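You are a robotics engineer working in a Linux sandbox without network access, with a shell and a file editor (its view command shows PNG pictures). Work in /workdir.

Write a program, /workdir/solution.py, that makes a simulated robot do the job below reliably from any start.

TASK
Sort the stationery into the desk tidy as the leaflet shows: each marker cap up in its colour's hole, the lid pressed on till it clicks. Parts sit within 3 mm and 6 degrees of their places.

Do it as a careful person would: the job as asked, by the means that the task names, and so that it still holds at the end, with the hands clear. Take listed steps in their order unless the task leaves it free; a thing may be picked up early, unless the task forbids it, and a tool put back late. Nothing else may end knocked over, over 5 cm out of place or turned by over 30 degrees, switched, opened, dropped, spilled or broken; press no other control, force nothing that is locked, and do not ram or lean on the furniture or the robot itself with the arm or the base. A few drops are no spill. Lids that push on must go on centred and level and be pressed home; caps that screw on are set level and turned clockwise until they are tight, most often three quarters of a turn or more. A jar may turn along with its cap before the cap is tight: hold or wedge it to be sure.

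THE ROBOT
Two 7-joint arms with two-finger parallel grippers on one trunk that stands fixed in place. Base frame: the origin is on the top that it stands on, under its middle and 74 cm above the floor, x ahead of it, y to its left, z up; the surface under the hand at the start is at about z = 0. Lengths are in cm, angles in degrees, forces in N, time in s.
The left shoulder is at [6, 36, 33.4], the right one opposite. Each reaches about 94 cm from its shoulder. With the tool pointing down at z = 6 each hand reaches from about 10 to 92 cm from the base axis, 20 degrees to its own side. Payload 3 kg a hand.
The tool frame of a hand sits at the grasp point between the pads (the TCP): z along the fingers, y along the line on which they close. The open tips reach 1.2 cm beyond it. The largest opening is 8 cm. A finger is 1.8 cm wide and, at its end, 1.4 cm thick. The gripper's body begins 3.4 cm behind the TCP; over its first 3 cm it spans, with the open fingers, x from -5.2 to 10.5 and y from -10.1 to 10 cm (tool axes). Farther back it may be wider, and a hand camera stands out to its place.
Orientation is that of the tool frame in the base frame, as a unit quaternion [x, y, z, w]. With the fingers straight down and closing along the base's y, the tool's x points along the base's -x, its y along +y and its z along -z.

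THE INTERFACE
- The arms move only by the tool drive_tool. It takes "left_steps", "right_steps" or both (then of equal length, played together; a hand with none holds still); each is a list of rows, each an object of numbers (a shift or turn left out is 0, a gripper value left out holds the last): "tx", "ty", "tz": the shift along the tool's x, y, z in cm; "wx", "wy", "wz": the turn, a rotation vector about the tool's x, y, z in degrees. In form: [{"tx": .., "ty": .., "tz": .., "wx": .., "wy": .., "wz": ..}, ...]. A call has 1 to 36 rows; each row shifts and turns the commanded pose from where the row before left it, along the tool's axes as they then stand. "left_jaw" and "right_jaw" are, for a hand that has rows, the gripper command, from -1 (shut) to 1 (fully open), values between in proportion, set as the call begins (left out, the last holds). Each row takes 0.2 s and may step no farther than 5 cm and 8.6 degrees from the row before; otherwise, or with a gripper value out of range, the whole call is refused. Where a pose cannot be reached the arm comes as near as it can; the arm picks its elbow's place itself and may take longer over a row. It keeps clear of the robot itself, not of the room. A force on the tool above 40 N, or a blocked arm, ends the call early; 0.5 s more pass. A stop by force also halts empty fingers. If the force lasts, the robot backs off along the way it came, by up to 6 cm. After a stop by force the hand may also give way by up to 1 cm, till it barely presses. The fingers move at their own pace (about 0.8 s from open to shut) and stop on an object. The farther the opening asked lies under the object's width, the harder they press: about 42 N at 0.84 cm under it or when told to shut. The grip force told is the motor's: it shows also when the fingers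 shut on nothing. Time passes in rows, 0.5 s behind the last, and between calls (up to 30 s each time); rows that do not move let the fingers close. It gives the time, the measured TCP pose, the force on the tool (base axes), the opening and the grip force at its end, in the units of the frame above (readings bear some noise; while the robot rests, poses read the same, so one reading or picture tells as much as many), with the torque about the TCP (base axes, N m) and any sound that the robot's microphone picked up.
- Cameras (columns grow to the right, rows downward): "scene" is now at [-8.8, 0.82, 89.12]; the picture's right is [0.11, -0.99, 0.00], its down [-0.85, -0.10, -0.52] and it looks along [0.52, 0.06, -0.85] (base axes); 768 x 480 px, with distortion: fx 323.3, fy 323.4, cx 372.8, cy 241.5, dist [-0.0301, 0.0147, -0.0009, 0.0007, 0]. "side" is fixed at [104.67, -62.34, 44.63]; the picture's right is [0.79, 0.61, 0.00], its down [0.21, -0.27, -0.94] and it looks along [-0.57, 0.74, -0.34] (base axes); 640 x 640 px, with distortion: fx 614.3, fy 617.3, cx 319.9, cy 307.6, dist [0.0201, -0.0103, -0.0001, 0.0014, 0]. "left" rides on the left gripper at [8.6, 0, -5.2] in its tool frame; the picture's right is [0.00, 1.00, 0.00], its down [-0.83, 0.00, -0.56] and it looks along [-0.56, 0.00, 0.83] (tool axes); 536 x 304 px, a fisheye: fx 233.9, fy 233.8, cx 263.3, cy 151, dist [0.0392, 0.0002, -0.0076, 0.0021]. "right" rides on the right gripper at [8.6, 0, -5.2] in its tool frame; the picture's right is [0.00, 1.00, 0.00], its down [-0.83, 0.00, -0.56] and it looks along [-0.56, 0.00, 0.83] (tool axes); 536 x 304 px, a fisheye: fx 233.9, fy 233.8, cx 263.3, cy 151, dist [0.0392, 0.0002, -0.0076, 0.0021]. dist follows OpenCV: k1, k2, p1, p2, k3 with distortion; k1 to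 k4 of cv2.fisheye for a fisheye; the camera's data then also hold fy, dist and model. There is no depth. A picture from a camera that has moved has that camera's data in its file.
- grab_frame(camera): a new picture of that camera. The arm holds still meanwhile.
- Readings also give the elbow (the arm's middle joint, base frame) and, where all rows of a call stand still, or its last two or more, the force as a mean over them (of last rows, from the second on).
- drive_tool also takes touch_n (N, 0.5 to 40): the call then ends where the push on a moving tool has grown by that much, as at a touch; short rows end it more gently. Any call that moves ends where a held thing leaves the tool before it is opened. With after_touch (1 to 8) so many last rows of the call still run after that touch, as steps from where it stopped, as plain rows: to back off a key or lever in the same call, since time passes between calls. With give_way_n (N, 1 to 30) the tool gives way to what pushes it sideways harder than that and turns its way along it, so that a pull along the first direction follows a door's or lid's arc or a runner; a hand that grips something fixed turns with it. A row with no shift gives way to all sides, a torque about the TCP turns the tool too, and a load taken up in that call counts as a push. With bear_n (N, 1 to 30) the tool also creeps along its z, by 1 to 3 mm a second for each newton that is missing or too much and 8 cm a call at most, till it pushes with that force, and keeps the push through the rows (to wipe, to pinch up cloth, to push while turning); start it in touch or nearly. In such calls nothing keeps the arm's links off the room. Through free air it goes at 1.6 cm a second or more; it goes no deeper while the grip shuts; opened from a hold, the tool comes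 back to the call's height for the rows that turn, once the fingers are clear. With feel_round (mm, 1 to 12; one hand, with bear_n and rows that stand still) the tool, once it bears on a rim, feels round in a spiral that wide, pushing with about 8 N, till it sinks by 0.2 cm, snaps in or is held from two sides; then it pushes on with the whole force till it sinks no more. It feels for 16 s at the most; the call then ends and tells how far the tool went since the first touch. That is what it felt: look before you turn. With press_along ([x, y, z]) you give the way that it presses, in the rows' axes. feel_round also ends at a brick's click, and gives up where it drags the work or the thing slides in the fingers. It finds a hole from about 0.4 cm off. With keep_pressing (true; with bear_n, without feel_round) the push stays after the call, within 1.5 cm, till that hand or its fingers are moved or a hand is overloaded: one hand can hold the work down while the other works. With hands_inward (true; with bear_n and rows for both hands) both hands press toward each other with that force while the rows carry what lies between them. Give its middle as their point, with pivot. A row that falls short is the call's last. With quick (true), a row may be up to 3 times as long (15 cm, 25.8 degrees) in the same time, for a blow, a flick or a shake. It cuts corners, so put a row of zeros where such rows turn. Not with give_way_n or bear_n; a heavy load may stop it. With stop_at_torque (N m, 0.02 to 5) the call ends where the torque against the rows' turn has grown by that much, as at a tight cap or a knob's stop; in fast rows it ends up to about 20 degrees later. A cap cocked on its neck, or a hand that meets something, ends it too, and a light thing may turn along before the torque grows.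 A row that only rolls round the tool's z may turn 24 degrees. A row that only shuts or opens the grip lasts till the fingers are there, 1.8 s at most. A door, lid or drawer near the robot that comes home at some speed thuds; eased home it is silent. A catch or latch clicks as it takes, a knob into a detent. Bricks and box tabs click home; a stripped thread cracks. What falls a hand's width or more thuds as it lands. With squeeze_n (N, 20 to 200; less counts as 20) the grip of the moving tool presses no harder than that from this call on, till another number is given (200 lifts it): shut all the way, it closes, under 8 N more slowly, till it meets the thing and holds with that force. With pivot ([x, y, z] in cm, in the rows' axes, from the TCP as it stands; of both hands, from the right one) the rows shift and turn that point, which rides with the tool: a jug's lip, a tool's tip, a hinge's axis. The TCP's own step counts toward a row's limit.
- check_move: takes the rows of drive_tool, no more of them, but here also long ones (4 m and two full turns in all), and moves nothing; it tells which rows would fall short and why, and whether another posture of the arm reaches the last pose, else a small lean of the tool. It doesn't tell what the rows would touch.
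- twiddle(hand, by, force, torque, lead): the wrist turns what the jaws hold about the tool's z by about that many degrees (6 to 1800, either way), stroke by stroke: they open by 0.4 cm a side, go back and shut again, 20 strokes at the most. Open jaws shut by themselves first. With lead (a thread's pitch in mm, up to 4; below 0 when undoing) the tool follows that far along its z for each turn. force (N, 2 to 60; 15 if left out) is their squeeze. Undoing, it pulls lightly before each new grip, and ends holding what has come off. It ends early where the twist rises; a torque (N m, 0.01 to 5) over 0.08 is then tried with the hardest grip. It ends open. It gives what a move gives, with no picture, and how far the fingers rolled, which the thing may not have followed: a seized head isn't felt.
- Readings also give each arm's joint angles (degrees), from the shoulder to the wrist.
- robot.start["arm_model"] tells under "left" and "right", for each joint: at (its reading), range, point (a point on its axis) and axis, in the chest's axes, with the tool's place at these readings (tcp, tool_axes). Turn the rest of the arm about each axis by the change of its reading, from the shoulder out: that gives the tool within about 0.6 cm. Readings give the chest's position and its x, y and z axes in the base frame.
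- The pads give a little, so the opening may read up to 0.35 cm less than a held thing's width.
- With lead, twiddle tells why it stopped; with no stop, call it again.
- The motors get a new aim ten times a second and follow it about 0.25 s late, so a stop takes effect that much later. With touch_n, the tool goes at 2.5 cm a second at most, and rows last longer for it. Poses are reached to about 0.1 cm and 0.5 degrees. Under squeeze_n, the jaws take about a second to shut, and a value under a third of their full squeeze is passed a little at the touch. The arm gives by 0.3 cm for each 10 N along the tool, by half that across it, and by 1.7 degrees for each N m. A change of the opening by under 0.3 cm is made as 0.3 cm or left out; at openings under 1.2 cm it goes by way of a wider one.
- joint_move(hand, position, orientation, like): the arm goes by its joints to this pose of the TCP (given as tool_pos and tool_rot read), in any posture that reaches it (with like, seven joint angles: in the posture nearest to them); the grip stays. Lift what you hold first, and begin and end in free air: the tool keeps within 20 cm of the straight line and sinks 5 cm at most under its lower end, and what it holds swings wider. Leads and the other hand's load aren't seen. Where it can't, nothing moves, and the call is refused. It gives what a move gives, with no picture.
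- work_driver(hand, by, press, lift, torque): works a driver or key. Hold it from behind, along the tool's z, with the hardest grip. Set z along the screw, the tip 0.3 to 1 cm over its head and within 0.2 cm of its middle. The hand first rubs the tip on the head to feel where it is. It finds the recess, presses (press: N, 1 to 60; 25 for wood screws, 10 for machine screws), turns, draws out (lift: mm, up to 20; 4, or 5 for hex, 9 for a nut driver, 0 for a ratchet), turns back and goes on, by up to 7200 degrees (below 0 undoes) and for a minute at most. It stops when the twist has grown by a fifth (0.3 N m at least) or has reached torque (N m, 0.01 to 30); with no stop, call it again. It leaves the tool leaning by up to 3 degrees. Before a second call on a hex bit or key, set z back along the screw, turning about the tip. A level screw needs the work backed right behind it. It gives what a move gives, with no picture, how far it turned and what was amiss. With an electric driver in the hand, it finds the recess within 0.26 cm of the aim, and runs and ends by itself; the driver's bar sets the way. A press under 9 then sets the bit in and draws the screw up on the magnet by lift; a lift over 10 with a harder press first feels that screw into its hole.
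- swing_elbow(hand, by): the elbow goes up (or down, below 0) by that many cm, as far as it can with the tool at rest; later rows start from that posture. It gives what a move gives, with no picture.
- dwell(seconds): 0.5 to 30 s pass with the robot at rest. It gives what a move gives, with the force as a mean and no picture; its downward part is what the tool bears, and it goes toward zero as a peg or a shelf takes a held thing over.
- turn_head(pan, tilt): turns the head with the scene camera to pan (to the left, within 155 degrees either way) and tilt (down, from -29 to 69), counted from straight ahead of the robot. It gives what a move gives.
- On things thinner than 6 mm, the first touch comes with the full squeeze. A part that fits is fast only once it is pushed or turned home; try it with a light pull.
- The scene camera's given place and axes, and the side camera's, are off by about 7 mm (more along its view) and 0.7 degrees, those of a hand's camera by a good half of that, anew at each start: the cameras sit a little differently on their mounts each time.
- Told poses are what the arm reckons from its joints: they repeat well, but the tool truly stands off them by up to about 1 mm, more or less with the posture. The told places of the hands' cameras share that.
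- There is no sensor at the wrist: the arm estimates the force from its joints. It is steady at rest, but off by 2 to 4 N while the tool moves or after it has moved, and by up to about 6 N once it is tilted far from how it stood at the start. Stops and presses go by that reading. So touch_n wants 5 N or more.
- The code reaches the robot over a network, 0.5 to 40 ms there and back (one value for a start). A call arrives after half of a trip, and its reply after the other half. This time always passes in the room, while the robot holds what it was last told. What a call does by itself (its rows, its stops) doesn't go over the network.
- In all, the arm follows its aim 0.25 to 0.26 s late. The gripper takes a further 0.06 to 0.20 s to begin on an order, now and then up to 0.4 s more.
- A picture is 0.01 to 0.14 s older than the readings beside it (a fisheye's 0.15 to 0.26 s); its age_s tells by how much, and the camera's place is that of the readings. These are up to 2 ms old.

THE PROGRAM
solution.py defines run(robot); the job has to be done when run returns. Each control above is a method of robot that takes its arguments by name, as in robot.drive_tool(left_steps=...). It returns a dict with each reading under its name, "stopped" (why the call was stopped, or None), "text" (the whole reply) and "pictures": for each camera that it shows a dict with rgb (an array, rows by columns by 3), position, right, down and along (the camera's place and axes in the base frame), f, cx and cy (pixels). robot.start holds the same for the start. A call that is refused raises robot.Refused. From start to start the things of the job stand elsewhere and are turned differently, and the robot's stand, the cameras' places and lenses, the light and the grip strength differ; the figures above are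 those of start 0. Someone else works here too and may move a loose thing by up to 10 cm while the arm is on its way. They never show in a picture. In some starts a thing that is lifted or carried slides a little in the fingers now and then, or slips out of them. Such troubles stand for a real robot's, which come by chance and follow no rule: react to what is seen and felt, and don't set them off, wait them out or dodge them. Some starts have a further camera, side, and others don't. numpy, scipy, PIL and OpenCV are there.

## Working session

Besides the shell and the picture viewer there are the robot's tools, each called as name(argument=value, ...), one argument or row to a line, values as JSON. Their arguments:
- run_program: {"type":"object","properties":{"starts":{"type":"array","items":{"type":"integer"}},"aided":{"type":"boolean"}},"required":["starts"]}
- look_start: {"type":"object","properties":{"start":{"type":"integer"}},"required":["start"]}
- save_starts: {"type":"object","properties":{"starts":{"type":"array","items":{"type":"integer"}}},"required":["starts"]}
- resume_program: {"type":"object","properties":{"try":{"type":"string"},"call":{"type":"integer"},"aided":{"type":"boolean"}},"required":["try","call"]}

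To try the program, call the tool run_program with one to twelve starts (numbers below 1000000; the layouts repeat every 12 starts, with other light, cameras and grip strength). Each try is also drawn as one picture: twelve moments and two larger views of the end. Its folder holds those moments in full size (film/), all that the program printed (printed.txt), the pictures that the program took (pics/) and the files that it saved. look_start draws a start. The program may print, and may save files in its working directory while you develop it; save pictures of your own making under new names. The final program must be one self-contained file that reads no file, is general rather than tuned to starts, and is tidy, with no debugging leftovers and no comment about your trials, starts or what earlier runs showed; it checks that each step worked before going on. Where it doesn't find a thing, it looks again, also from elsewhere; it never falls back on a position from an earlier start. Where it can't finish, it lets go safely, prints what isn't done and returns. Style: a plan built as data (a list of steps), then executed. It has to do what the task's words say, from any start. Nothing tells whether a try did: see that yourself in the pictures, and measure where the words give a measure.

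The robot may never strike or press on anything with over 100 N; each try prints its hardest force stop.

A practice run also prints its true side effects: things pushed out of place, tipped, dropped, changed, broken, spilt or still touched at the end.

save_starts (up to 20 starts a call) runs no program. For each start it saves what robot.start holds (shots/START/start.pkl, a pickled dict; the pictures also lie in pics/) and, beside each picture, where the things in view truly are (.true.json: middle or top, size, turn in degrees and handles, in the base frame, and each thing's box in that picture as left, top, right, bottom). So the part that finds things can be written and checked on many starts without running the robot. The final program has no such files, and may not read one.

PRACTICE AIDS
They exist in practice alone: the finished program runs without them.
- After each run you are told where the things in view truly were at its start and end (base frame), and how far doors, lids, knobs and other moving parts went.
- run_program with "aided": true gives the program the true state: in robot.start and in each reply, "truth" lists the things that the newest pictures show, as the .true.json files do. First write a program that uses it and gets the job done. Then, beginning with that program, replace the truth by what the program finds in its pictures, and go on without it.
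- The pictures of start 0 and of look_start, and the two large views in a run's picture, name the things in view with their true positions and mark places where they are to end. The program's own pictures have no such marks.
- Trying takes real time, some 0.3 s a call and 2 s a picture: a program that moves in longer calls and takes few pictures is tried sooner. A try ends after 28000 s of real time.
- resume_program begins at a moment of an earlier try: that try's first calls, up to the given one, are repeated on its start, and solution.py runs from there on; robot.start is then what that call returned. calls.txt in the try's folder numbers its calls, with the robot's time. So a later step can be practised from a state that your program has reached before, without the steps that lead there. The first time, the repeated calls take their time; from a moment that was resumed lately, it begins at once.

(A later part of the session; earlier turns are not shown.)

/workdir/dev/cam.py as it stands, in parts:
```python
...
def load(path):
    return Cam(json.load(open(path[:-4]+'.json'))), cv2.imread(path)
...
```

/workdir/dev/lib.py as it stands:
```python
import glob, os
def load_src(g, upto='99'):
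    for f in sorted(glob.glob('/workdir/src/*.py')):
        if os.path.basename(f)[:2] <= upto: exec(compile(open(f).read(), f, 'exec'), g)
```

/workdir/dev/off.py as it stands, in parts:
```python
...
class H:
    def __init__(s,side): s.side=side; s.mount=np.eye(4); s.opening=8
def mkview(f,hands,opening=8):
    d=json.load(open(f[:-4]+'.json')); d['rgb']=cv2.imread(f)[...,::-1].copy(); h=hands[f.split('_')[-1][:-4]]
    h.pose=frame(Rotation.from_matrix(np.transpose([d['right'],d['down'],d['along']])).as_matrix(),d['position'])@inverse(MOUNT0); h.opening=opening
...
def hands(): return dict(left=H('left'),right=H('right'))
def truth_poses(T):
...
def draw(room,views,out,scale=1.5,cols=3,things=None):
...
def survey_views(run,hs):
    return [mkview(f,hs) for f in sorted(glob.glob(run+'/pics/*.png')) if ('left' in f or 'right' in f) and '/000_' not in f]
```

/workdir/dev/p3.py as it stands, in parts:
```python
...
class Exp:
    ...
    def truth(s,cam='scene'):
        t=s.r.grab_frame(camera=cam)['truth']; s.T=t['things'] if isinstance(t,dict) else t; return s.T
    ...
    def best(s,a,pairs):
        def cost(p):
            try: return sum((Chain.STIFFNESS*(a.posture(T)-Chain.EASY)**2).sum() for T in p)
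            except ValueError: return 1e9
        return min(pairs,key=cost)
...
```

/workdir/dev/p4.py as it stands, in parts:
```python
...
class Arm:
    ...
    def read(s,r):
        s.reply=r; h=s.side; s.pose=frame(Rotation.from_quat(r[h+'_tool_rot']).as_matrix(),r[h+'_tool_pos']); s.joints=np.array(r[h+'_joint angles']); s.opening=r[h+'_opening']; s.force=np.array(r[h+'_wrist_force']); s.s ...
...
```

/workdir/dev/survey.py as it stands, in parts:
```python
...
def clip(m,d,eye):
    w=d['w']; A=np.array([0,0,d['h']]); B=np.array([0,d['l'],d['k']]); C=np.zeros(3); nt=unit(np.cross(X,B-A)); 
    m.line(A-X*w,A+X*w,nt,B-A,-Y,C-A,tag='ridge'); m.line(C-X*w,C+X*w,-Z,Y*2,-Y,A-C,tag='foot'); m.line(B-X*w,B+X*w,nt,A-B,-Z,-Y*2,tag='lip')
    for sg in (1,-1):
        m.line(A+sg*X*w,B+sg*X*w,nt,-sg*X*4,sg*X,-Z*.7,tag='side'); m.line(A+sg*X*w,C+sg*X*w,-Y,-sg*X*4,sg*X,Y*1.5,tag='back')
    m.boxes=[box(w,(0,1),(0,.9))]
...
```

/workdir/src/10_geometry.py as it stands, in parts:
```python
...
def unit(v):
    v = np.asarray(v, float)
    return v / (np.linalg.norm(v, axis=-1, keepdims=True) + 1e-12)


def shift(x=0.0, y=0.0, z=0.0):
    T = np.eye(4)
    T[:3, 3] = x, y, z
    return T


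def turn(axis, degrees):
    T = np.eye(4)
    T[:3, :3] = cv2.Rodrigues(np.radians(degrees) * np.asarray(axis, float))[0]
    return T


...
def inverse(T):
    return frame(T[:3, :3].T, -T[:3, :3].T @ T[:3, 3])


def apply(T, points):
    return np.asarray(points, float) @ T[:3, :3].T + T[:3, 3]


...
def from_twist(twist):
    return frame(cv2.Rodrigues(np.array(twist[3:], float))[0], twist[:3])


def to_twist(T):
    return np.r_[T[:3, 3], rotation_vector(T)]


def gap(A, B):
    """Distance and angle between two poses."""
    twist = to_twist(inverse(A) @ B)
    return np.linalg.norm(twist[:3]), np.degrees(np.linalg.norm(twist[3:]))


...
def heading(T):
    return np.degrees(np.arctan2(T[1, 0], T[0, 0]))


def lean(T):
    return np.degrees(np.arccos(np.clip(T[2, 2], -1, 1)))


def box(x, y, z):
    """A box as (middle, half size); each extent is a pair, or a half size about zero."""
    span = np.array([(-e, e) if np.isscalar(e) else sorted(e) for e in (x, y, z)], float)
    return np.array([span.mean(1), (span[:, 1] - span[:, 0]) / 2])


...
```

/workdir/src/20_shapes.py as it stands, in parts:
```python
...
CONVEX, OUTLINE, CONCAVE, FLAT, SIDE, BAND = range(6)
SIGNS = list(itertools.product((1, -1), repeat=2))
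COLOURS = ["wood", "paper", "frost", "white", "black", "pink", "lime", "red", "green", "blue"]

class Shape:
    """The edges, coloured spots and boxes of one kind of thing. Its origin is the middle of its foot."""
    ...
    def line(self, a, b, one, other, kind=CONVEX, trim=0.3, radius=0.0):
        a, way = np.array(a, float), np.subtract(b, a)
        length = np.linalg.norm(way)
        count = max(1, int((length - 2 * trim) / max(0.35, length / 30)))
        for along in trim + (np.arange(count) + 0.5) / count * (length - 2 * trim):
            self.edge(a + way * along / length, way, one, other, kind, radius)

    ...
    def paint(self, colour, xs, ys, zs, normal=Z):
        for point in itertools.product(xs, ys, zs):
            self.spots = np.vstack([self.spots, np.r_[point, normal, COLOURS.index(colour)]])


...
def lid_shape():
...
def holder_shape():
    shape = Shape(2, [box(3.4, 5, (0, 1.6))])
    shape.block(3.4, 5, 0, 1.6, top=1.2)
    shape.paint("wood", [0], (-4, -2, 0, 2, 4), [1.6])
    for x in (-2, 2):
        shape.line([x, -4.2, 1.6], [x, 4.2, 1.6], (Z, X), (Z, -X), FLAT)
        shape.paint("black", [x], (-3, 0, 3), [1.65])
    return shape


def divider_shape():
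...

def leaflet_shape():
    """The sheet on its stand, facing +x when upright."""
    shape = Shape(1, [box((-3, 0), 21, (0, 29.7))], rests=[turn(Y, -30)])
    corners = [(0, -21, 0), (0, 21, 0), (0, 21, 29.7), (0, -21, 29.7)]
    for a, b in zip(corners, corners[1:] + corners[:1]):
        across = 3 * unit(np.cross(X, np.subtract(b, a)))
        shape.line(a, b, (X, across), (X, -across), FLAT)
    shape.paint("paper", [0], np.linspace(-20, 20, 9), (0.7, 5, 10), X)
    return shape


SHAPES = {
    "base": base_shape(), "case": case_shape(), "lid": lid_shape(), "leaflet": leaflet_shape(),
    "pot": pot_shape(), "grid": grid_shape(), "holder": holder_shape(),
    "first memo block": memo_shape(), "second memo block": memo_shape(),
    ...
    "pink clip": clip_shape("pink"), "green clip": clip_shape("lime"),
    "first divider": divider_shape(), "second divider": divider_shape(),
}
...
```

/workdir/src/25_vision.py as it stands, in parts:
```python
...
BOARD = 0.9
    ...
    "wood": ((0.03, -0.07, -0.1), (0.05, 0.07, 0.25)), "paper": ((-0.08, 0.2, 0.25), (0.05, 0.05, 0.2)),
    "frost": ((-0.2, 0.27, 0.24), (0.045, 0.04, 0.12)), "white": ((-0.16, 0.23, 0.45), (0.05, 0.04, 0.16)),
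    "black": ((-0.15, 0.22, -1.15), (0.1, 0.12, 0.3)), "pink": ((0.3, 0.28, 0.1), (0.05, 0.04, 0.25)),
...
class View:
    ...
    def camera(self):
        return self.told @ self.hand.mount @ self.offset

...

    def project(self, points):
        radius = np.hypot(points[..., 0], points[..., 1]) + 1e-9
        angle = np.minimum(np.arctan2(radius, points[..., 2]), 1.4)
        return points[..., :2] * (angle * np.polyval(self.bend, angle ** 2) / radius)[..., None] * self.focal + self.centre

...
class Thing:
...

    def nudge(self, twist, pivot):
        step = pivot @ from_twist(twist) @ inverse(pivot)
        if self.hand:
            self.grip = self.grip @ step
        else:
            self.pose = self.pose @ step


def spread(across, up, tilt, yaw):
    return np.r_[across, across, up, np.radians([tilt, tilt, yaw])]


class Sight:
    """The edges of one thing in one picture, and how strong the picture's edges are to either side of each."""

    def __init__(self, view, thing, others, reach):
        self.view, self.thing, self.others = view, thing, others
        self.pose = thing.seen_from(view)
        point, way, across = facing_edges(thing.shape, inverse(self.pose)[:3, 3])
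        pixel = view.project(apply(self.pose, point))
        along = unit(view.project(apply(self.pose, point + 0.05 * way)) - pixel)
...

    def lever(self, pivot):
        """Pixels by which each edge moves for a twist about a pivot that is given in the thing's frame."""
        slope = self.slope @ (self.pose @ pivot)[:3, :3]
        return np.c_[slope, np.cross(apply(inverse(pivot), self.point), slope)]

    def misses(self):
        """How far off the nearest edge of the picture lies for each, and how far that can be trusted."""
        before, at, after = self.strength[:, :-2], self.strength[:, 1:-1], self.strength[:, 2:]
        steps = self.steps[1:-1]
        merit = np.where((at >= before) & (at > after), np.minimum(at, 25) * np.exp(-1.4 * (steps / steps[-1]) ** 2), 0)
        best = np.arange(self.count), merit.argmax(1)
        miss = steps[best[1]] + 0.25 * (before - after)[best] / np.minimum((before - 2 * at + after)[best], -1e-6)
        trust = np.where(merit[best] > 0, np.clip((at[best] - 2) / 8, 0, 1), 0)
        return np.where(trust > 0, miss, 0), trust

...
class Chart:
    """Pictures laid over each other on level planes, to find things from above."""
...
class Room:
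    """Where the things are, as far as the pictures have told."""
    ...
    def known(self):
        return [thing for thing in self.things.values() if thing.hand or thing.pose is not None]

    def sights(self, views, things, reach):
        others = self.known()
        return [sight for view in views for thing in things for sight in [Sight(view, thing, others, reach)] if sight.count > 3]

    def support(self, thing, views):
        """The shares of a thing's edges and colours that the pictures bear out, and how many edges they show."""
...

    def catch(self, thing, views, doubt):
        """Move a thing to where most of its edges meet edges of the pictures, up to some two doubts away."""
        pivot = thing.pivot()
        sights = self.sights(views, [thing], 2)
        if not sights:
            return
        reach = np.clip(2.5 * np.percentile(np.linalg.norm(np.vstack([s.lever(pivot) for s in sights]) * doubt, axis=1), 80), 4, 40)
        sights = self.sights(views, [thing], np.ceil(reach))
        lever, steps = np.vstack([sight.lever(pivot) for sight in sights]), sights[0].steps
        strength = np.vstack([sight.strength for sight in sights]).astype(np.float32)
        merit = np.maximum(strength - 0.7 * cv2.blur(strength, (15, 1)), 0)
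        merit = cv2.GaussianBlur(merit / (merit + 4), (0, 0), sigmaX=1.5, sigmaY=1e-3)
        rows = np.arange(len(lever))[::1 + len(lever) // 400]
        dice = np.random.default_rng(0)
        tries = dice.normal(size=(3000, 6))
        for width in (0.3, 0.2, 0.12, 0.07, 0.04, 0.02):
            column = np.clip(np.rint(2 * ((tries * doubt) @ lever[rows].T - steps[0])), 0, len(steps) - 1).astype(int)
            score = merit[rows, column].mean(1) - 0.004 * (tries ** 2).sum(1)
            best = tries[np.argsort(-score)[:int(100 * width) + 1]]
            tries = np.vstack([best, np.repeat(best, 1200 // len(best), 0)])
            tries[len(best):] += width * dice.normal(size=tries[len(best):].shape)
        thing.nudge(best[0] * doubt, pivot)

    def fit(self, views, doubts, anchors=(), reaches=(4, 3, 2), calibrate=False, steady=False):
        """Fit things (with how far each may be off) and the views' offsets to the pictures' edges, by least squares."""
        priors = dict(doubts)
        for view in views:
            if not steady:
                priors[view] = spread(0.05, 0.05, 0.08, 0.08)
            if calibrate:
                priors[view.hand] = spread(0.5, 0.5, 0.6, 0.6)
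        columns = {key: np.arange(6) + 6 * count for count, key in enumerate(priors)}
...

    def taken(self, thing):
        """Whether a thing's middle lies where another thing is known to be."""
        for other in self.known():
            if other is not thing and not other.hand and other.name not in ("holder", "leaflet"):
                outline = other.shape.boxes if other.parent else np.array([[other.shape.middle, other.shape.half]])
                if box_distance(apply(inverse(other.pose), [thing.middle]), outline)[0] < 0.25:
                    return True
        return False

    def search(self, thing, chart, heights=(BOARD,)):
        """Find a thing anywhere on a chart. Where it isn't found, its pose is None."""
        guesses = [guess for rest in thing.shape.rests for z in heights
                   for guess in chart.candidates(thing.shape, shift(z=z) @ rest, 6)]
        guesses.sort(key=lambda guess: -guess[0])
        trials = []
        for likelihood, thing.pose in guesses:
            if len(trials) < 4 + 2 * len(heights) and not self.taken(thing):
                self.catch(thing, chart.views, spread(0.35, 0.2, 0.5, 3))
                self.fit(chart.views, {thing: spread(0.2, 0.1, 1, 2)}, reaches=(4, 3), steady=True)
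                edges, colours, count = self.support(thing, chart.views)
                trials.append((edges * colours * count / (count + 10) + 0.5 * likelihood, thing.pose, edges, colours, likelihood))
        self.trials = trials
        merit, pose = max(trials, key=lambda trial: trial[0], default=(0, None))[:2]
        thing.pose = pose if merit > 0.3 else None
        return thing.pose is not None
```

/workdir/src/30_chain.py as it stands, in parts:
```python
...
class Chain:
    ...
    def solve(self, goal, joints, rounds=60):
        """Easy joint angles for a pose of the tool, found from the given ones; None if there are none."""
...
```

View /tmp/leaf.png

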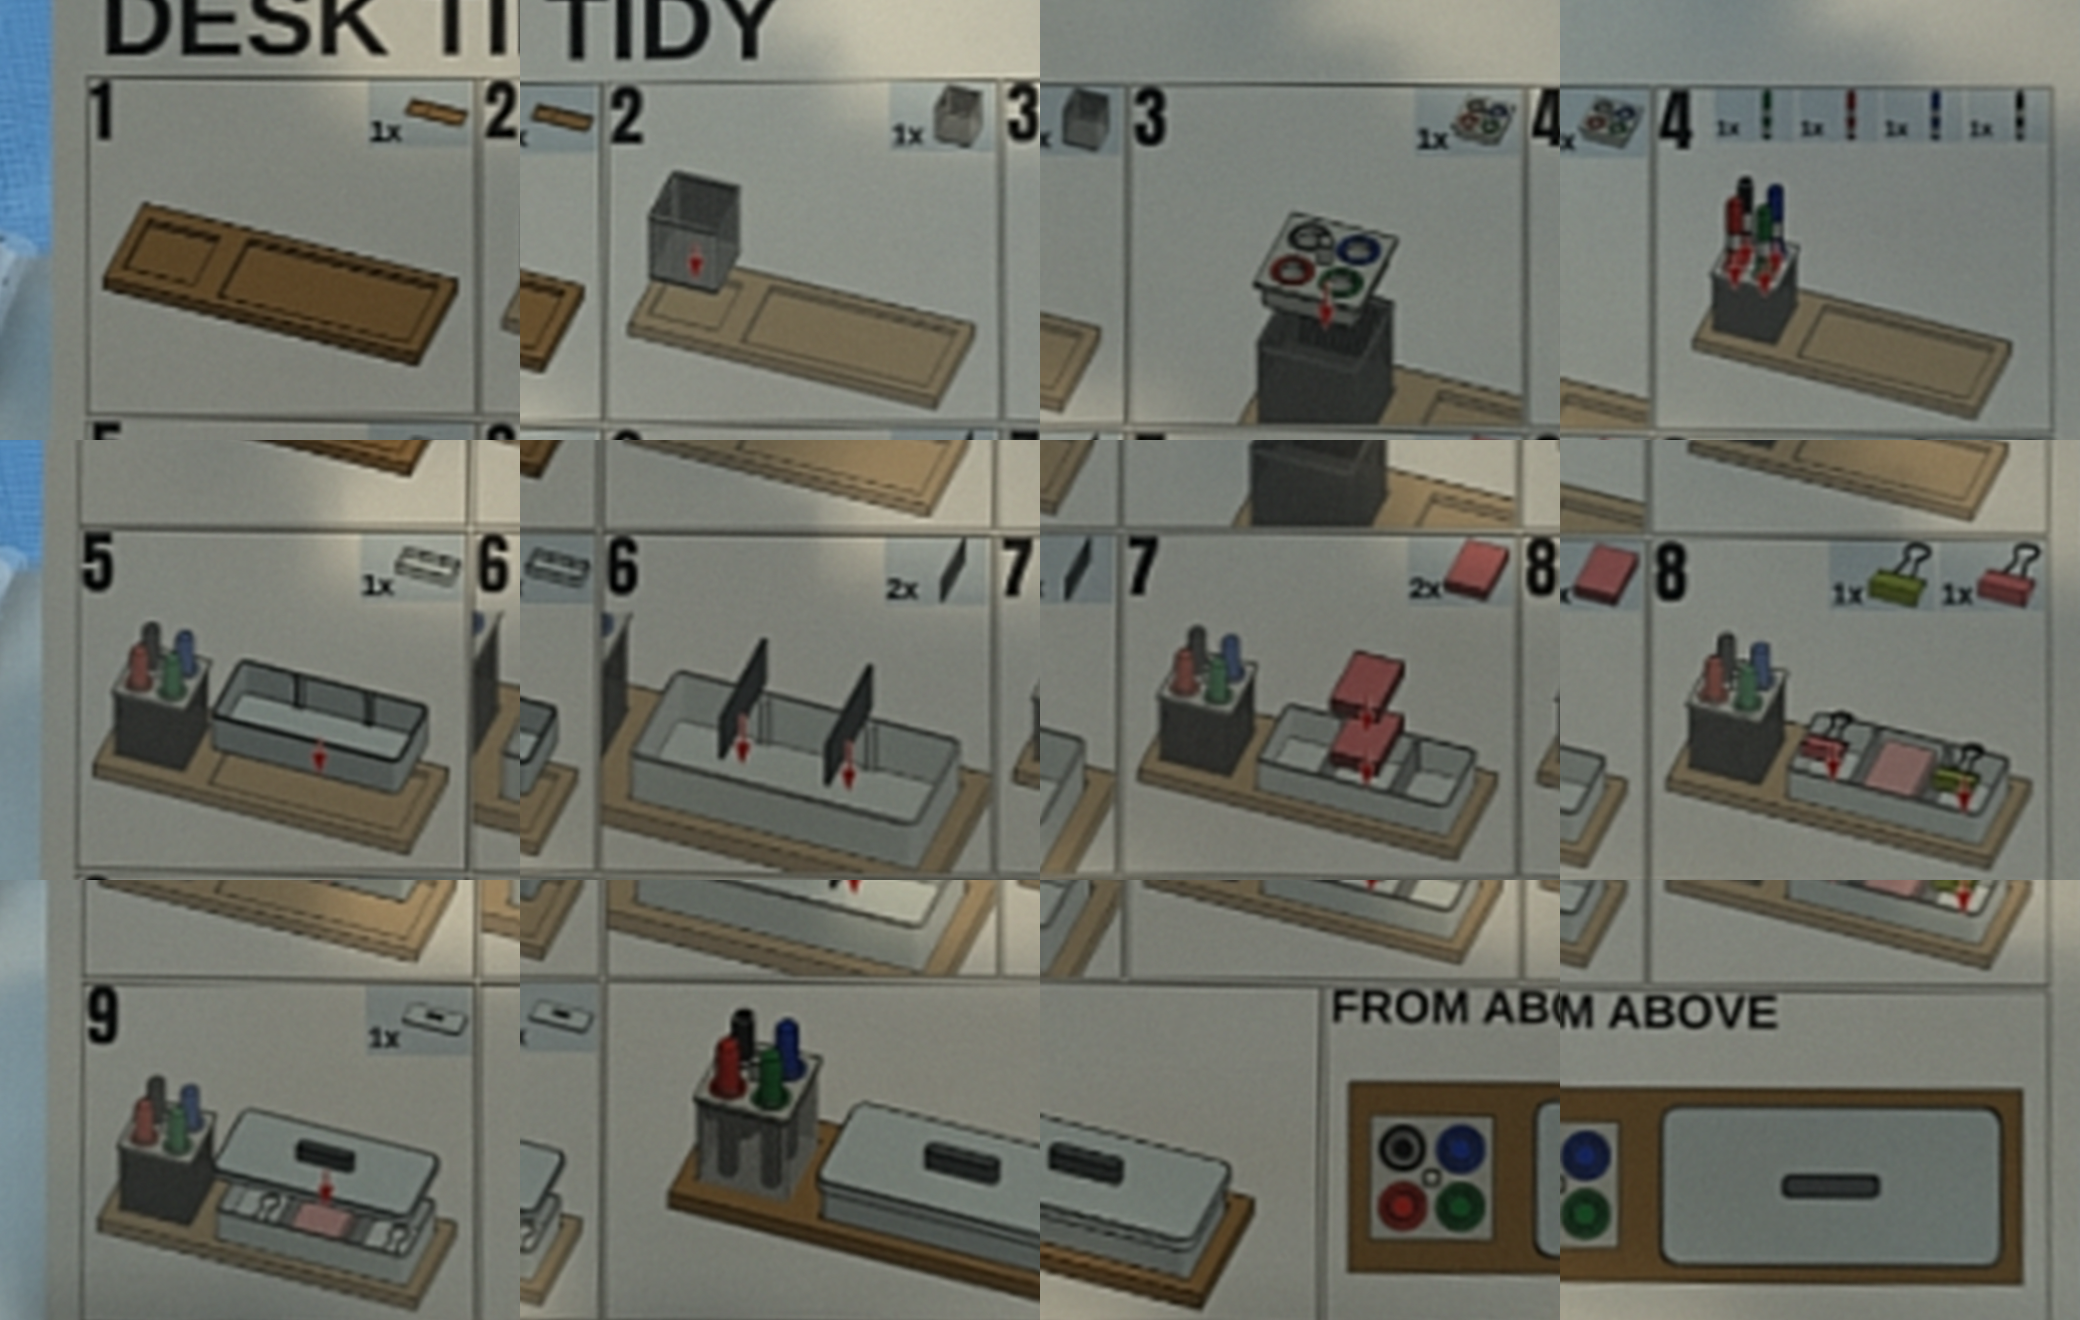

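```bash
cd /workdir && python3 - <<'EOF'
p='src/20_shapes.py'; s=open(p).read()
a=s.index('def leaflet_shape'); b=s.index('SHAPES = {')
s=s[:a]+'''def leaflet_shape():
    """The sheet on its stand, facing +x when upright, with the frames of its print."""
    shape = Shape(1, [box((-3, 0), 21, (0, 29.7))], rests=[shift(z=-0.6) @ turn(Y, -30)])
    for left, right, low, high in ((-21, 21, 0, 29.7), (-10.1, 10.1, 9.7, 18.5), (5.55, 19.4, 2.2, 7.0)):
        corners = [(0, left, low), (0, right, low), (0, right, high), (0, left, high)]
        for a, b in zip(corners, corners[1:] + corners[:1]):
            across = 3 * unit(np.cross(X, np.subtract(b, a)))
            shape.line(a, b, (X, across), (X, -across), FLAT)
    shape.paint("paper", [0], (-20.5, -9, 3, 13, 20.5), (1.4, 8.5), X)
    shape.paint("brown", [0], (6, 7, 8.5, 9.7), (2.6, 6.6), X)
    return shape


'''+s[b:]
s=s.replace('"wood", "paper"','"wood", "brown", "paper"')
s=s.replace('"lid": lid_shape(), "leaflet": leaflet_shape(),','"lid": lid_shape(),').replace('"second divider": divider_shape(),','"second divider": divider_shape(), "leaflet": leaflet_shape(),')
open(p,'w').write(s)
p='src/25_vision.py'; s=open(p).read()
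s=s.replace('''    "frost": ((''','''    "brown": ((0.2, -0.2, -0.55), (0.08, 0.12, 0.25)),
    "frost": ((''')
s=s.replace("        others = self.known()\n","        others = [thing for thing in self.known() if thing.name != \"leaflet\"]\n")
open(p,'w').write(s)
EOF
cat > dev/t2.py <<'EOF'
exec(open('/workdir/dev/off.py').read())
cal=pickle.load(open('/workdir/dev/cal.pkl','rb'))[0]
def err(t,TP):
    c=[P for k,P in TP.items() if k.split()[-1]==t.name.split()[-1] and (k==t.name or 'first' in k or 'second' in k)]
    return min([(np.linalg.norm(apply(P,t.shape.middle)-t.middle),min(gap(P@turn(Z,360/t.shape.turns*k),t.pose)[1] for k in range(t.shape.turns))) for P in c]) if c and t.pose is not None else (-1,-1)
out={}
for run in sorted(glob.glob('/workdir/runs/009_start1*')):
    if sys.argv[1:] and run[-3:] not in sys.argv[1:]: continue
    t0=time.time(); hs=hands(); views=survey_views(run,hs); room=Room(); TP=cal[run][1]
    chart=Chart([views[i] for i in (0,1,2,7,8,9)],(20,-45),(82,68)); line=[]
    for n in ('base','case','lid','grid','red marker','green marker','blue marker'): room.search(room[n],chart)
    room.fit(views,{t:spread(.6,.02,.1,2) for t in room.known()},reaches=(14,12,10,8,6,4,3),calibrate=True)
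    m1=[np.abs(to_twist(hs[h].mount)-to_twist(cal[run][0][h]))[:3].max() for h in hs]
    chart=Chart(views,(20,-45),(82,68)); 
    for t in room.things.values():
        if t.pose is None:
            room.search(t,chart); tr=sorted(room.trials,key=lambda x:-x[0])
            other=[x[0] for x in tr if np.linalg.norm(x[1][:3,3]-tr[0][1][:3,3])>1.5 or gap(x[1],tr[0][1])[1]>20]
            line.append('%s %.2f(%.2f)'%(t.name[:3]+t.name.split()[-1][:2],tr[0][0],(other+[0])[0]))
    room.fit(views,{t:spread(.3,.03,.3,2) if t.name!='leaflet' else spread(.5,.5,2,2) for t in room.known()},reaches=(4,3,2),calibrate=True)
    m2=[np.abs(to_twist(hs[h].mount)-to_twist(cal[run][0][h]))[:3].max() for h in hs]
    L=room['leaflet'].pose
    print(run[-3:],round(time.time()-t0,1),np.array(m1+m2),' '.join(line),'BAD',[(t.name,np.round(err(t,TP),1)) for t in room.things.values() if t.name!='leaflet' and not(0<=err(t,TP)[0]<.2 and err(t,TP)[1]<2)], L is not None and (L[:3,3],round(heading(L)),round(lean(L)),np.round(room.support(room['leaflet'],views),2)),flush=True)
    draw(room,[views[i] for i in (1,2,4,5,6,9,11,12,13)],'/tmp/m%s.png'%run[-3:],1.0)
    pickle.dump({t.name:t.pose for t in room.known()},open('/workdir/dev/room%s.pkl'%run[-3:],'wb'))
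EOF
export OMP_NUM_THREADS=1 OPENBLAS_NUM_THREADS=1; (python3 dev/t2.py 120 121 122 123 124 125 > /tmp/o1 2>&1 &  python3 dev/t2.py 126 127 128 129 130 131 > /tmp/o2 2>&1; wait); cat /tmp/o1 /tmp/o2
```

```text
120 34.5 [0.23 0.11 0.13 0.08] potpo 1.32(0.78) holho 0.90(0.80) firbl 1.46(1.39) secbl 1.39(0.00) blama 1.42(0.94) pincl 1.32(0.00) grecl 1.04(0.73) firdi 1.57(1.43) secdi 1.43(0.97) leale 1.19(0.77) BAD [('pot', array([0.2, 0.6])), ('green clip', array([0.3, 2. ])), ('first divider', array([0.2, 2.2])), ('second divider', array([0.2, 1.5]))] (array([27.01,  4.64,  0.57]), 2, 26, array([  0.95,   0.97, 323.  ]))
121 35.0 [0.14 0.09 0.08 0.05] potpo 1.34(0.74) holho 0.79(0.73) firbl 1.55(1.52) secbl 1.52(0.64) blama 1.31(0.88) pincl 1.32(0.00) grecl 1.18(0.72) firdi 1.55(1.43) secdi 1.43(0.75) leale 1.22(0.90) BAD [('case', array([0.2, 1.3])), ('green clip', array([0.2, 3.2])), ('second divider', array([0.4, 1.1]))] (array([30.5 ,  7.35,  0.6 ]), 5, 29, array([  0.94,   0.88, 534.  ]))
122 32.4 [0.07 0.01 0.05 0.01] potpo 1.38(0.67) holho 0.86(0.71) firbl 1.57(1.45) secbl 1.45(0.79) blama 1.38(0.90) pincl 1.28(0.00) grecl 1.15(0.82) firdi 1.47(1.44) secdi 1.44(0.91) leale 1.40(1.04) BAD [('lid', array([0.2, 0.7])), ('holder', array([-1, -1])), ('second memo block', array([0.2, 1.3])), ('pink clip', array([0.3, 0.8])), ('green clip', array([0.3, 1.8])), ('first divider', array([0.3, 0.1])), ('second divider', array([0.2, 0.4]))] (array([32.64, 19.07,  0.52]), 1, 29, array([  0.94,   0.96, 738.  ]))
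123 32.0 [0.07 0.08 0.03 0.09] potpo 1.39(0.75) holho 0.86(0.78) firbl 1.57(1.48) secbl 1.48(0.81) blama 1.37(0.89) pincl 1.25(0.00) grecl 1.23(0.72) firdi 1.48(1.32) secdi 1.32(0.85) leale 1.36(1.02) BAD [('pot', array([0.2, 0.3])), ('holder', array([0.3, 0.9])), ('first divider', array([0.2, 1.6]))] (array([31.86,  9.9 ,  0.46]), -2, 30, array([  0.93,   0.96, 714.  ]))
124 37.6 [0.18 0.2  0.2  0.21] potpo 1.38(0.69) holho 0.83(0.76) firbl 1.59(1.51) secbl 1.51(0.78) blama 1.37(0.90) pincl 1.28(0.63) grecl 1.24(0.64) firdi 1.51(1.26) secdi 1.26(0.79) leale 1.34(1.01) BAD [('base', array([0.2, 0.1])), ('case', array([0.3, 1.4])), ('pot', array([0.2, 0.2])), ('grid', array([0.2, 0.7])), ('holder', array([0.3, 1.1])), ('black marker', array([0.2, 0.3])), ('blue marker', array([0.2, 0.1])), ('green marker', array([0.2, 0.4])), ('pink clip', array([0.2, 0.9])), ('first divider', array([0.2, 1.5])), ('second divider', array([0.3, 0.9]))] (array([30.43,  7.72,  0.25]), 3, 29, array([  0.94,   0.96, 581.  ]))
125 33.2 [0.08 0.06 0.08 0.05] potpo 1.36(0.69) holho 0.86(0.74) firbl 1.53(1.52) secbl 1.52(0.86) blama 1.34(0.91) pincl 1.22(0.00) grecl 1.17(0.63) firdi 1.57(1.34) secdi 1.34(0.70) leale 1.17(0.81) BAD [('first divider', array([0.1, 2.3])), ('second divider', array([0.3, 1. ]))] (array([29.47,  8.4 ,  0.35]), 5, 28, array([  0.95,   0.81, 444.  ]))
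126 35.9 [0.07 0.03 0.03 0.03] potpo 1.38(0.72) holho 0.84(0.75) firbl 1.53(1.51) secbl 1.51(0.87) blama 1.38(0.89) pincl 1.24(0.00) grecl 1.25(0.67) firdi 1.58(1.31) secdi 1.31(0.97) leale 1.44(1.08) BAD [('lid', array([0.2, 1.1])), ('red marker', array([0.2, 0.4])), ('first divider', array([0.1, 2. ]))] (array([31.15,  9.01,  0.58]), -3, 29, array([  0.96,   1.  , 674.  ]))
127 34.5 [0.43 0.39 0.38 0.39] potpo 1.32(0.61) holho 0.81(0.71) firbl 1.52(1.47) secbl 1.47(0.80) blama 1.34(0.86) pincl 1.32(0.71) grecl 1.09(0.62) firdi 1.47(1.43) secdi 1.43(1.14) leale 1.38(1.08) BAD [('base', array([0.4, 0.1])), ('case', array([0.4, 1. ])), ('lid', array([0.5, 0.3])), ('pot', array([0.4, 0.1])), ('grid', array([0.4, 1.2])), ('holder', array([-1, -1])), ('first memo block', array([0.4, 1.4])), ('second memo block', array([0.4, 1.3])), ('black marker', array([0.4, 0.1])), ('blue marker', array([0.4, 0.3])), ('red marker', array([0.4, 0.2])), ('green marker', array([0.4, 0.2])), ('pink clip', array([0.3, 1. ])), ('green clip', array([0.5, 1.6])), ('first divider', array([0.3, 1.8])), ('second divider', array([0.3, 1.5]))] (array([29.52,  6.91,  0.69]), -3, 28, array([  0.93,   0.99, 542.  ]))
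128 34.2 [0.12 0.06 0.08 0.06] potpo 1.36(0.64) holho 0.84(0.80) firbl 1.57(1.49) secbl 1.49(0.68) blama 1.37(0.87) pincl 1.25(0.00) grecl 1.19(0.67) firdi 1.56(1.38) secdi 1.38(0.95) leale 1.41(0.91) BAD [('holder', array([0.4, 1.5])), ('red marker', array([0.2, 0.2])), ('green clip', array([0.3, 3.4])), ('second divider', array([0.2, 1.7]))] (array([29.85,  6.31,  0.56]), 3, 28, array([  0.95,   1.  , 491.  ]))
129 36.0 [0.18 0.26 0.16 0.26] potpo 1.39(0.66) holho 0.78(0.78) firbl 1.55(1.52) secbl 1.52(0.80) blama 1.35(0.87) pincl 1.25(0.00) grecl 1.17(0.76) firdi 1.41(1.28) secdi 1.28(1.24) leale 1.20(0.90) BAD [('base', array([0.2, 0.2])), ('case', array([0.1, 2.2])), ('pot', array([0.4, 0.5])), ('grid', array([0.5, 1. ])), ('holder', array([0.4, 1.1])), ('black marker', array([0.3, 0.2])), ('blue marker', array([0.2, 0.7])), ('red marker', array([0.4, 0.6])), ('green marker', array([0.3, 0.5])), ('pink clip', array([0.3, 0.9])), ('first divider', array([0.4, 0.7])), ('second divider', array([0.2, 1.4]))] (array([28.77,  5.51,  0.66]), 4, 26, array([  0.96,   0.93, 380.  ]))
130 30.4 [0.08 0.12 0.06 0.11] potpo 0.96(0.61) holho 0.83(0.68) firbl 1.51(1.47) secbl 1.47(0.68) blama 1.34(0.84) pincl 1.19(0.00) grecl 1.25(0.70) firdi 1.56(1.38) secdi 1.38(0.96) leale 1.45(0.98) BAD [('pot', array([0.2, 4.6])), ('blue marker', array([0.2, 0.6])), ('red marker', array([0.2, 0.3])), ('green marker', array([0.2, 0.8])), ('green clip', array([0.3, 2.8]))] (array([32.58, 16.55,  0.63]), 1, 30, array([  0.94,   1.  , 718.  ]))
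131 33.8 [0.15 0.14 0.11 0.08] potpo 1.42(0.63) holho 0.80(0.76) firbl 1.60(1.47) secbl 1.47(0.00) blama 1.44(0.94) pincl 1.21(0.71) grecl 1.20(0.73) firdi 1.39(1.28) secdi 1.39(1.28) leale 1.06(0.94) BAD [('case', array([0.3, 0.9])), ('lid', array([0.4, 0.7])), ('grid', array([0.2, 1.2])), ('second memo block', array([0.3, 0.6])), ('red marker', array([0.3, 0.2])), ('pink clip', array([0.3, 0.7])), ('green clip', array([0.3, 1.3])), ('first divider', array([0.4, 1.9])), ('second divider', array([0.4, 2.3]))] (array([26.18,  5.68,  0.2 ]), 3, 28, array([  0.84,   0.94, 239.  ]))
```

```bash
cd /workdir && python3 - <<'EOF'
p='src/25_vision.py'; s=open(p).read()
s=s.replace('''    def project(self, points):
''','''    def nudge(self, twist):
        self.offset = self.offset @ from_twist(twist)

    def project(self, points):
''')
s=s.replace('''    def nudge(self, twist, pivot):
        step = pivot @ from_twist(twist) @ inverse(pivot)
''','''    def nudge(self, twist):
        step = self.pivot() @ from_twist(twist) @ inverse(self.pivot())
''')
a=s.index('    def lever(self, pivot)'); b=s.index('    def misses(')
s=s[:a]+'''    def lever(self, loose):
        """Pixels by which each edge moves for a twist of the thing, or else of the camera."""
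        pivot, sense = (self.thing.pivot(), 1) if loose is self.thing else (inverse(self.pose), -1)
        slope = sense * self.slope @ (self.pose @ pivot)[:3, :3]
        return np.c_[slope, np.cross(apply(inverse(pivot), self.point), slope)]

'''+s[b:]
a=s.index('    def catch('); b=s.index('        strength = np.vstack')
s=s[:a]+'''    def catch(self, loose, doubt, views, things):
        """Move a thing or a view to where most edges meet edges of the pictures, up to some two doubts away."""
        sights = self.sights(views, things, 2)
        if not sights:
            return
        swing = np.linalg.norm(np.vstack([sight.lever(loose) for sight in sights]) * doubt, axis=1)
        sights = self.sights(views, things, np.clip(np.ceil(2.5 * np.percentile(swing, 80)), 4, 40))
        lever, steps = np.vstack([sight.lever(loose) for sight in sights]), sights[0].steps
'''+s[b:]
s=s.replace("thing.nudge(best[0] * doubt, pivot)","loose.nudge(best[0] * doubt)")
a=s.index('    def fit('); b=s.index('    def taken(')
s=s[:a]+'''    def fit(self, doubts, views, things, reaches=(4, 3, 2)):
        """Fit things, views and cameras (each with how far it may be off) to the pictures' edges, by least squares."""
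        columns = {loose: np.arange(6) + 6 * count for count, loose in enumerate(doubts)}
        stiffness = np.hstack(list(doubts.values())) ** -2
        total = np.hstack([to_twist(loose.offset) if loose in views else np.zeros(6) for loose in doubts])
        for reach in reaches:
            matrix, pull = np.diag(stiffness), -stiffness * total
            for sight in self.sights(views, things, reach):
                moving = [sight.thing, sight.view.hand] + ([] if sight.thing.hand else [sight.view])
                moving = [loose for loose in moving if loose in doubts]
                if moving:
                    miss, trust = sight.misses()
                    weight = 3 * trust / (1 + (4 * miss / reach) ** 2) / (1 + sight.count / 100)
                    lever = np.hstack([sight.lever(loose) for loose in moving])
                    where = np.hstack([columns[loose] for loose in moving])
                    matrix[np.ix_(where, where)] += lever.T @ (lever * weight[:, None])
                    pull[where] += lever.T @ (weight * miss)
            step = np.linalg.solve(matrix, pull)
            total += step
            for loose, where in columns.items():
                loose.nudge(step[where])

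    def calibrate(self, first, others):
        """Find how the cameras truly sit on the hands, from pictures of the known things."""
        things = self.known()
        doubts = {thing: spread(0.6, 0.01, 0.05, 2) for thing in things}
        doubts.update({view.hand: spread(0.5, 0.5, 0.5, 0.5) for view in first})
        self.fit({**doubts, **{view: JITTER for view in first}}, first, things, (8, 6, 4, 3))
        for view in others:
            self.catch(view, spread(0.5, 0.4, 0.3, 0.3), [view], things)
            self.fit({view: spread(3, 3, 1, 1)}, [view], things, (4, 3))
        self.fit({**doubts, **{view: JITTER for view in first + others}}, first + others, things, (4, 4, 4, 3, 3, 2))

'''+s[b:]
s=s.replace('''                self.catch(thing, chart.views, spread(0.35, 0.2, 0.5, 3))
                self.fit(chart.views, {thing: spread(0.2, 0.1, 1, 2)}, reaches=(4, 3), steady=True)
''','''                self.catch(thing, spread(0.35, slack, 10 * slack, 3), chart.views, [thing])
                self.fit({thing: spread(0.2, slack, 10 * slack, 2)}, chart.views, [thing], (4, 3))
''').replace("heights=(BOARD,)):","heights=(BOARD,), slack=0.3):")
s=s.replace('''class Sight:''','''JITTER = spread(0.05, 0.05, 0.08, 0.08)


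class Sight:''')
open(p,'w').write(s)
p='src/20_shapes.py'; s=open(p).read()
s=s.replace('''        shape.paint("black", [x], (-3, 0, 3), [1.65])
''','').replace('shape.paint("wood", [0], (-4, -2, 0, 2, 4), [1.6])','shape.paint("wood", (-2.9, 0, 2.9), (-4.5, 0, 4.5), [1.6])')
s=s.replace(' "holder": holder_shape(),','').replace('"leaflet": leaflet_shape(),','"holder": holder_shape(), "leaflet": leaflet_shape(),')
open(p,'w').write(s)
p='dev/off.py'; s=open(p).read()
s=s.replace("s.opening=8\n","s.opening=8\n    def nudge(s,t): s.mount=s.mount@from_twist(t)\n",1)
open(p,'w').write(s)
EOF
cat > dev/t3.py <<'EOF'
exec(open('/workdir/dev/off.py').read())
cal=pickle.load(open('/workdir/dev/cal.pkl','rb'))[0]
for run in sorted(glob.glob('/workdir/runs/009_start1*')):
    if sys.argv[1:] and run[-3:] not in sys.argv[1:]: continue
    t0=time.time(); hs=hands(); views=survey_views(run,hs); room=Room(); TP=truth_poses(pickle.load(open(run+'/truth.pkl','rb'))[0])
    first=[views[i] for i in (0,1,2,7,8,9)]; chart=Chart(first,(20,-45),(82,68)); line=[]
    for n in ('base','case','lid','grid','red marker','green marker','blue marker'): room.search(room[n],chart,slack=.005)
    room.calibrate(first,[v for v in views if v not in first])
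    print(run[-3:],round(time.time()-t0,1),[np.r_[(d:=to_twist(hs[h].mount)-to_twist(cal[run][0][h]))[:3],np.degrees(d[3:])] for h in hs],'jit',np.abs([to_twist(v.offset) for v in views]).max(0)*[1,1,1,57,57,57],'err',np.array([t.middle-apply(TP[t.name],t.shape.middle) for t in room.known()]).mean(0),np.round([room.support(t,views)[0] for t in room.known()],2),flush=True)
EOF
export OMP_NUM_THREADS=1 OPENBLAS_NUM_THREADS=1; (python3 dev/t3.py 120 121 122 123 124 125 > /tmp/o1 2>&1 &  python3 dev/t3.py 126 127 128 129 130 131 > /tmp/o2 2>&1; wait); cat /tmp/o1 /tmp/o2 | sed 's/array//g'
```

```text
120 14.9 [([ 0.02, -0.02, -0.01, -0.02, -0.01, -0.04]), ([-0.01, -0.01,  0.01, -0.01,  0.01,  0.01])] jit [0.13 0.06 0.1  0.12 0.25 0.17] err [-0.04 -0.04  0.  ] [0.95 0.9  0.99 0.86 0.95 0.9  0.94]
121 14.9 [([ 0.  ,  0.  , -0.02,  0.03,  0.02, -0.01]), ([-0.01, -0.01,  0.01,  0.  ,  0.01,  0.02])] jit [0.11 0.08 0.08 0.12 0.26 0.14] err [-0.07 -0.07  0.  ] [0.93 0.85 0.96 0.84 0.89 0.83 0.85]
122 12.6 [([-0.  , -0.  ,  0.01,  0.04,  0.01, -0.16]), ([ 0.  , -0.02,  0.  ,  0.06, -0.01, -0.15])] jit [0.14 0.08 0.05 0.11 0.2  0.34] err [-0.   -0.01 -0.  ] [0.92 0.88 0.98 0.83 0.93 0.82 0.89]
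123 13.8 [([-0.01, -0.  , -0.02,  0.01,  0.03, -0.01]), ([-0.01,  0.01,  0.01,  0.02,  0.02, -0.01])] jit [0.09 0.07 0.1  0.13 0.23 0.2 ] err [0.09 0.01 0.  ] [0.95 0.88 0.98 0.85 0.94 0.88 0.93]
124 14.0 [([-0.  , -0.  , -0.01,  0.  ,  0.03, -0.01]), ([-0.02, -0.01,  0.02, -0.01,  0.03,  0.01])] jit [0.11 0.08 0.09 0.11 0.21 0.11] err [-0.04  0.01 -0.  ] [0.94 0.9  0.97 0.84 0.93 0.86 0.9 ]
125 13.9 [([-0.01,  0.02, -0.02,  0.05,  0.05, -0.03]), ([-0.01, -0.  ,  0.01,  0.01,  0.  ,  0.02])] jit [0.18 0.04 0.09 0.09 0.3  0.14] err [ 0.06  0.01 -0.  ] [0.92 0.88 0.94 0.84 0.91 0.85 0.87]
126 14.2 [([-0.  ,  0.01,  0.01,  0.03,  0.02, -0.02]), ([-0.03,  0.  ,  0.02,  0.01,  0.06, -0.  ])] jit [0.13 0.05 0.11 0.08 0.16 0.16] err [ 0.01 -0.02 -0.  ] [0.95 0.91 0.97 0.84 0.95 0.88 0.9 ]
127 14.2 [([ 0.  ,  0.04, -0.01,  0.09,  0.01, -0.  ]), ([ 0.01, -0.  , -0.02,  0.01, -0.04,  0.04])] jit [0.1  0.07 0.06 0.13 0.1  0.11] err [ 0.05 -0.03  0.  ] [0.92 0.85 0.99 0.8  0.93 0.81 0.89]
128 14.6 [([-0.  , -0.01, -0.03, -0.01,  0.04, -0.02]), ([-0.02, -0.01,  0.01, -0.02,  0.04, -0.  ])] jit [0.14 0.08 0.07 0.09 0.2  0.13] err [-0.07  0.04  0.  ] [0.95 0.94 0.98 0.83 0.93 0.86 0.89]
129 14.0 [([-0.  ,  0.02, -0.03,  0.02,  0.  ,  0.01]), ([ 0.05,  0.  , -0.  , -0.03, -0.05,  0.05])] jit [0.12 0.1  0.09 0.12 0.18 0.22] err [ 0.02 -0.02 -0.  ] [0.93 0.89 0.97 0.52 0.93 0.84 0.91]
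130 12.9 [([-0.02,  0.03,  0.01,  0.09,  0.03, -0.02]), ([-0.02, -0.  ,  0.01, -0.  ,  0.03,  0.01])] jit [0.08 0.06 0.09 0.11 0.29 0.1 ] err [-0.07  0.05  0.  ] [0.95 0.93 0.96 0.79 0.94 0.86 0.92]
131 13.9 [([ 0.02, -0.  , -0.03,  0.01,  0.  , -0.02]), ([-0.  ,  0.01,  0.01,  0.03, -0.  ,  0.01])] jit [0.1  0.04 0.14 0.14 0.19 0.1 ] err [-0.01  0.04 -0.  ] [0.95 0.89 0.98 0.84 0.93 0.89 0.93]
```

```bash
cd /workdir && python3 -c "
import pickle,numpy as np
s=pickle.load(open('shots/0/start.pkl','rb')); print(s.keys()); print(s['arm_model']['left']); print(s['pictures']['left'].keys())
"; grep -n -i "snap\|left the tool" -r runs/00[78]*/printed.txt | cut -c1-420 | head -5; tail -5 runs/008_start3/calls.txt | cut -c1-200
```

```text
dict_keys(['stopped', 'text', 'time', 'left_tool_pos', 'left_tool_rot', 'left_wrist_force', 'left_wrist_torque', 'left_opening', 'left_gripper_force', 'left_joint angles', 'left_elbow', 'right_tool_pos', 'right_tool_rot', 'right_wrist_force', 'right_wrist_torque', 'right_opening', 'right_gripper_force', 'right_joint angles', 'right_elbow', 'chest position', 'chest axes', 'head pan, tilt', 'pictures', 'arm_model'])
{'at': [6.82, 3.05, 2.92, 120.84, -0.18, 56.12, 9.85], 'range': [[-164.0, 164.0], [-99.0, 99.0], [-164.0, 164.0], [6.0, 174.0], [-164.0, 164.0], [-33.0, 179.0], [-209.0, 119.0]], 'point': [[6.0, 36.0, 0.0], [6.0, 36.0, 0.0], [7.67, 35.8, 31.56], [15.79, 34.41, 31.12], [51.74, 28.2, 16.56], [51.74, 28.2, 16.56], [60.4, 26.69, 5.86]], 'axis': [[0.0, 0.0, -1.0], [0.1188, 0.9929, 0.0], [-0.0529, 0.0063, -0.9986], [0.1691, 0.9856, -0.0027], [-0.8179, 0.1419, 0.5575], [0.1709, 0.9853, -0.0001], [0.0002, 0.0, 1.0]], 'slides': [False, False, False, False, False, False, False], 'tcp': [60.4, 26.69, -4.14], 'tool_axes': [[-1.0, -0.0003, 0.0002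], [-0.0003, 1.0, 0.0], [-0.0002, 0.0, -1.0]]}
dict_keys(['position', 'right', 'down', 'along', 'f', 'cx', 'cy', 'fy', 'dist', 'model', 'age_s', 'rgb'])
runs/008_start3/printed.txt:104:    | heard: snap
476 685.7 s drive_tool
477 685.7 s grab_frame
478 690.3 s drive_tool
479 691.5 s drive_tool
480 691.5 s grab_frame
```

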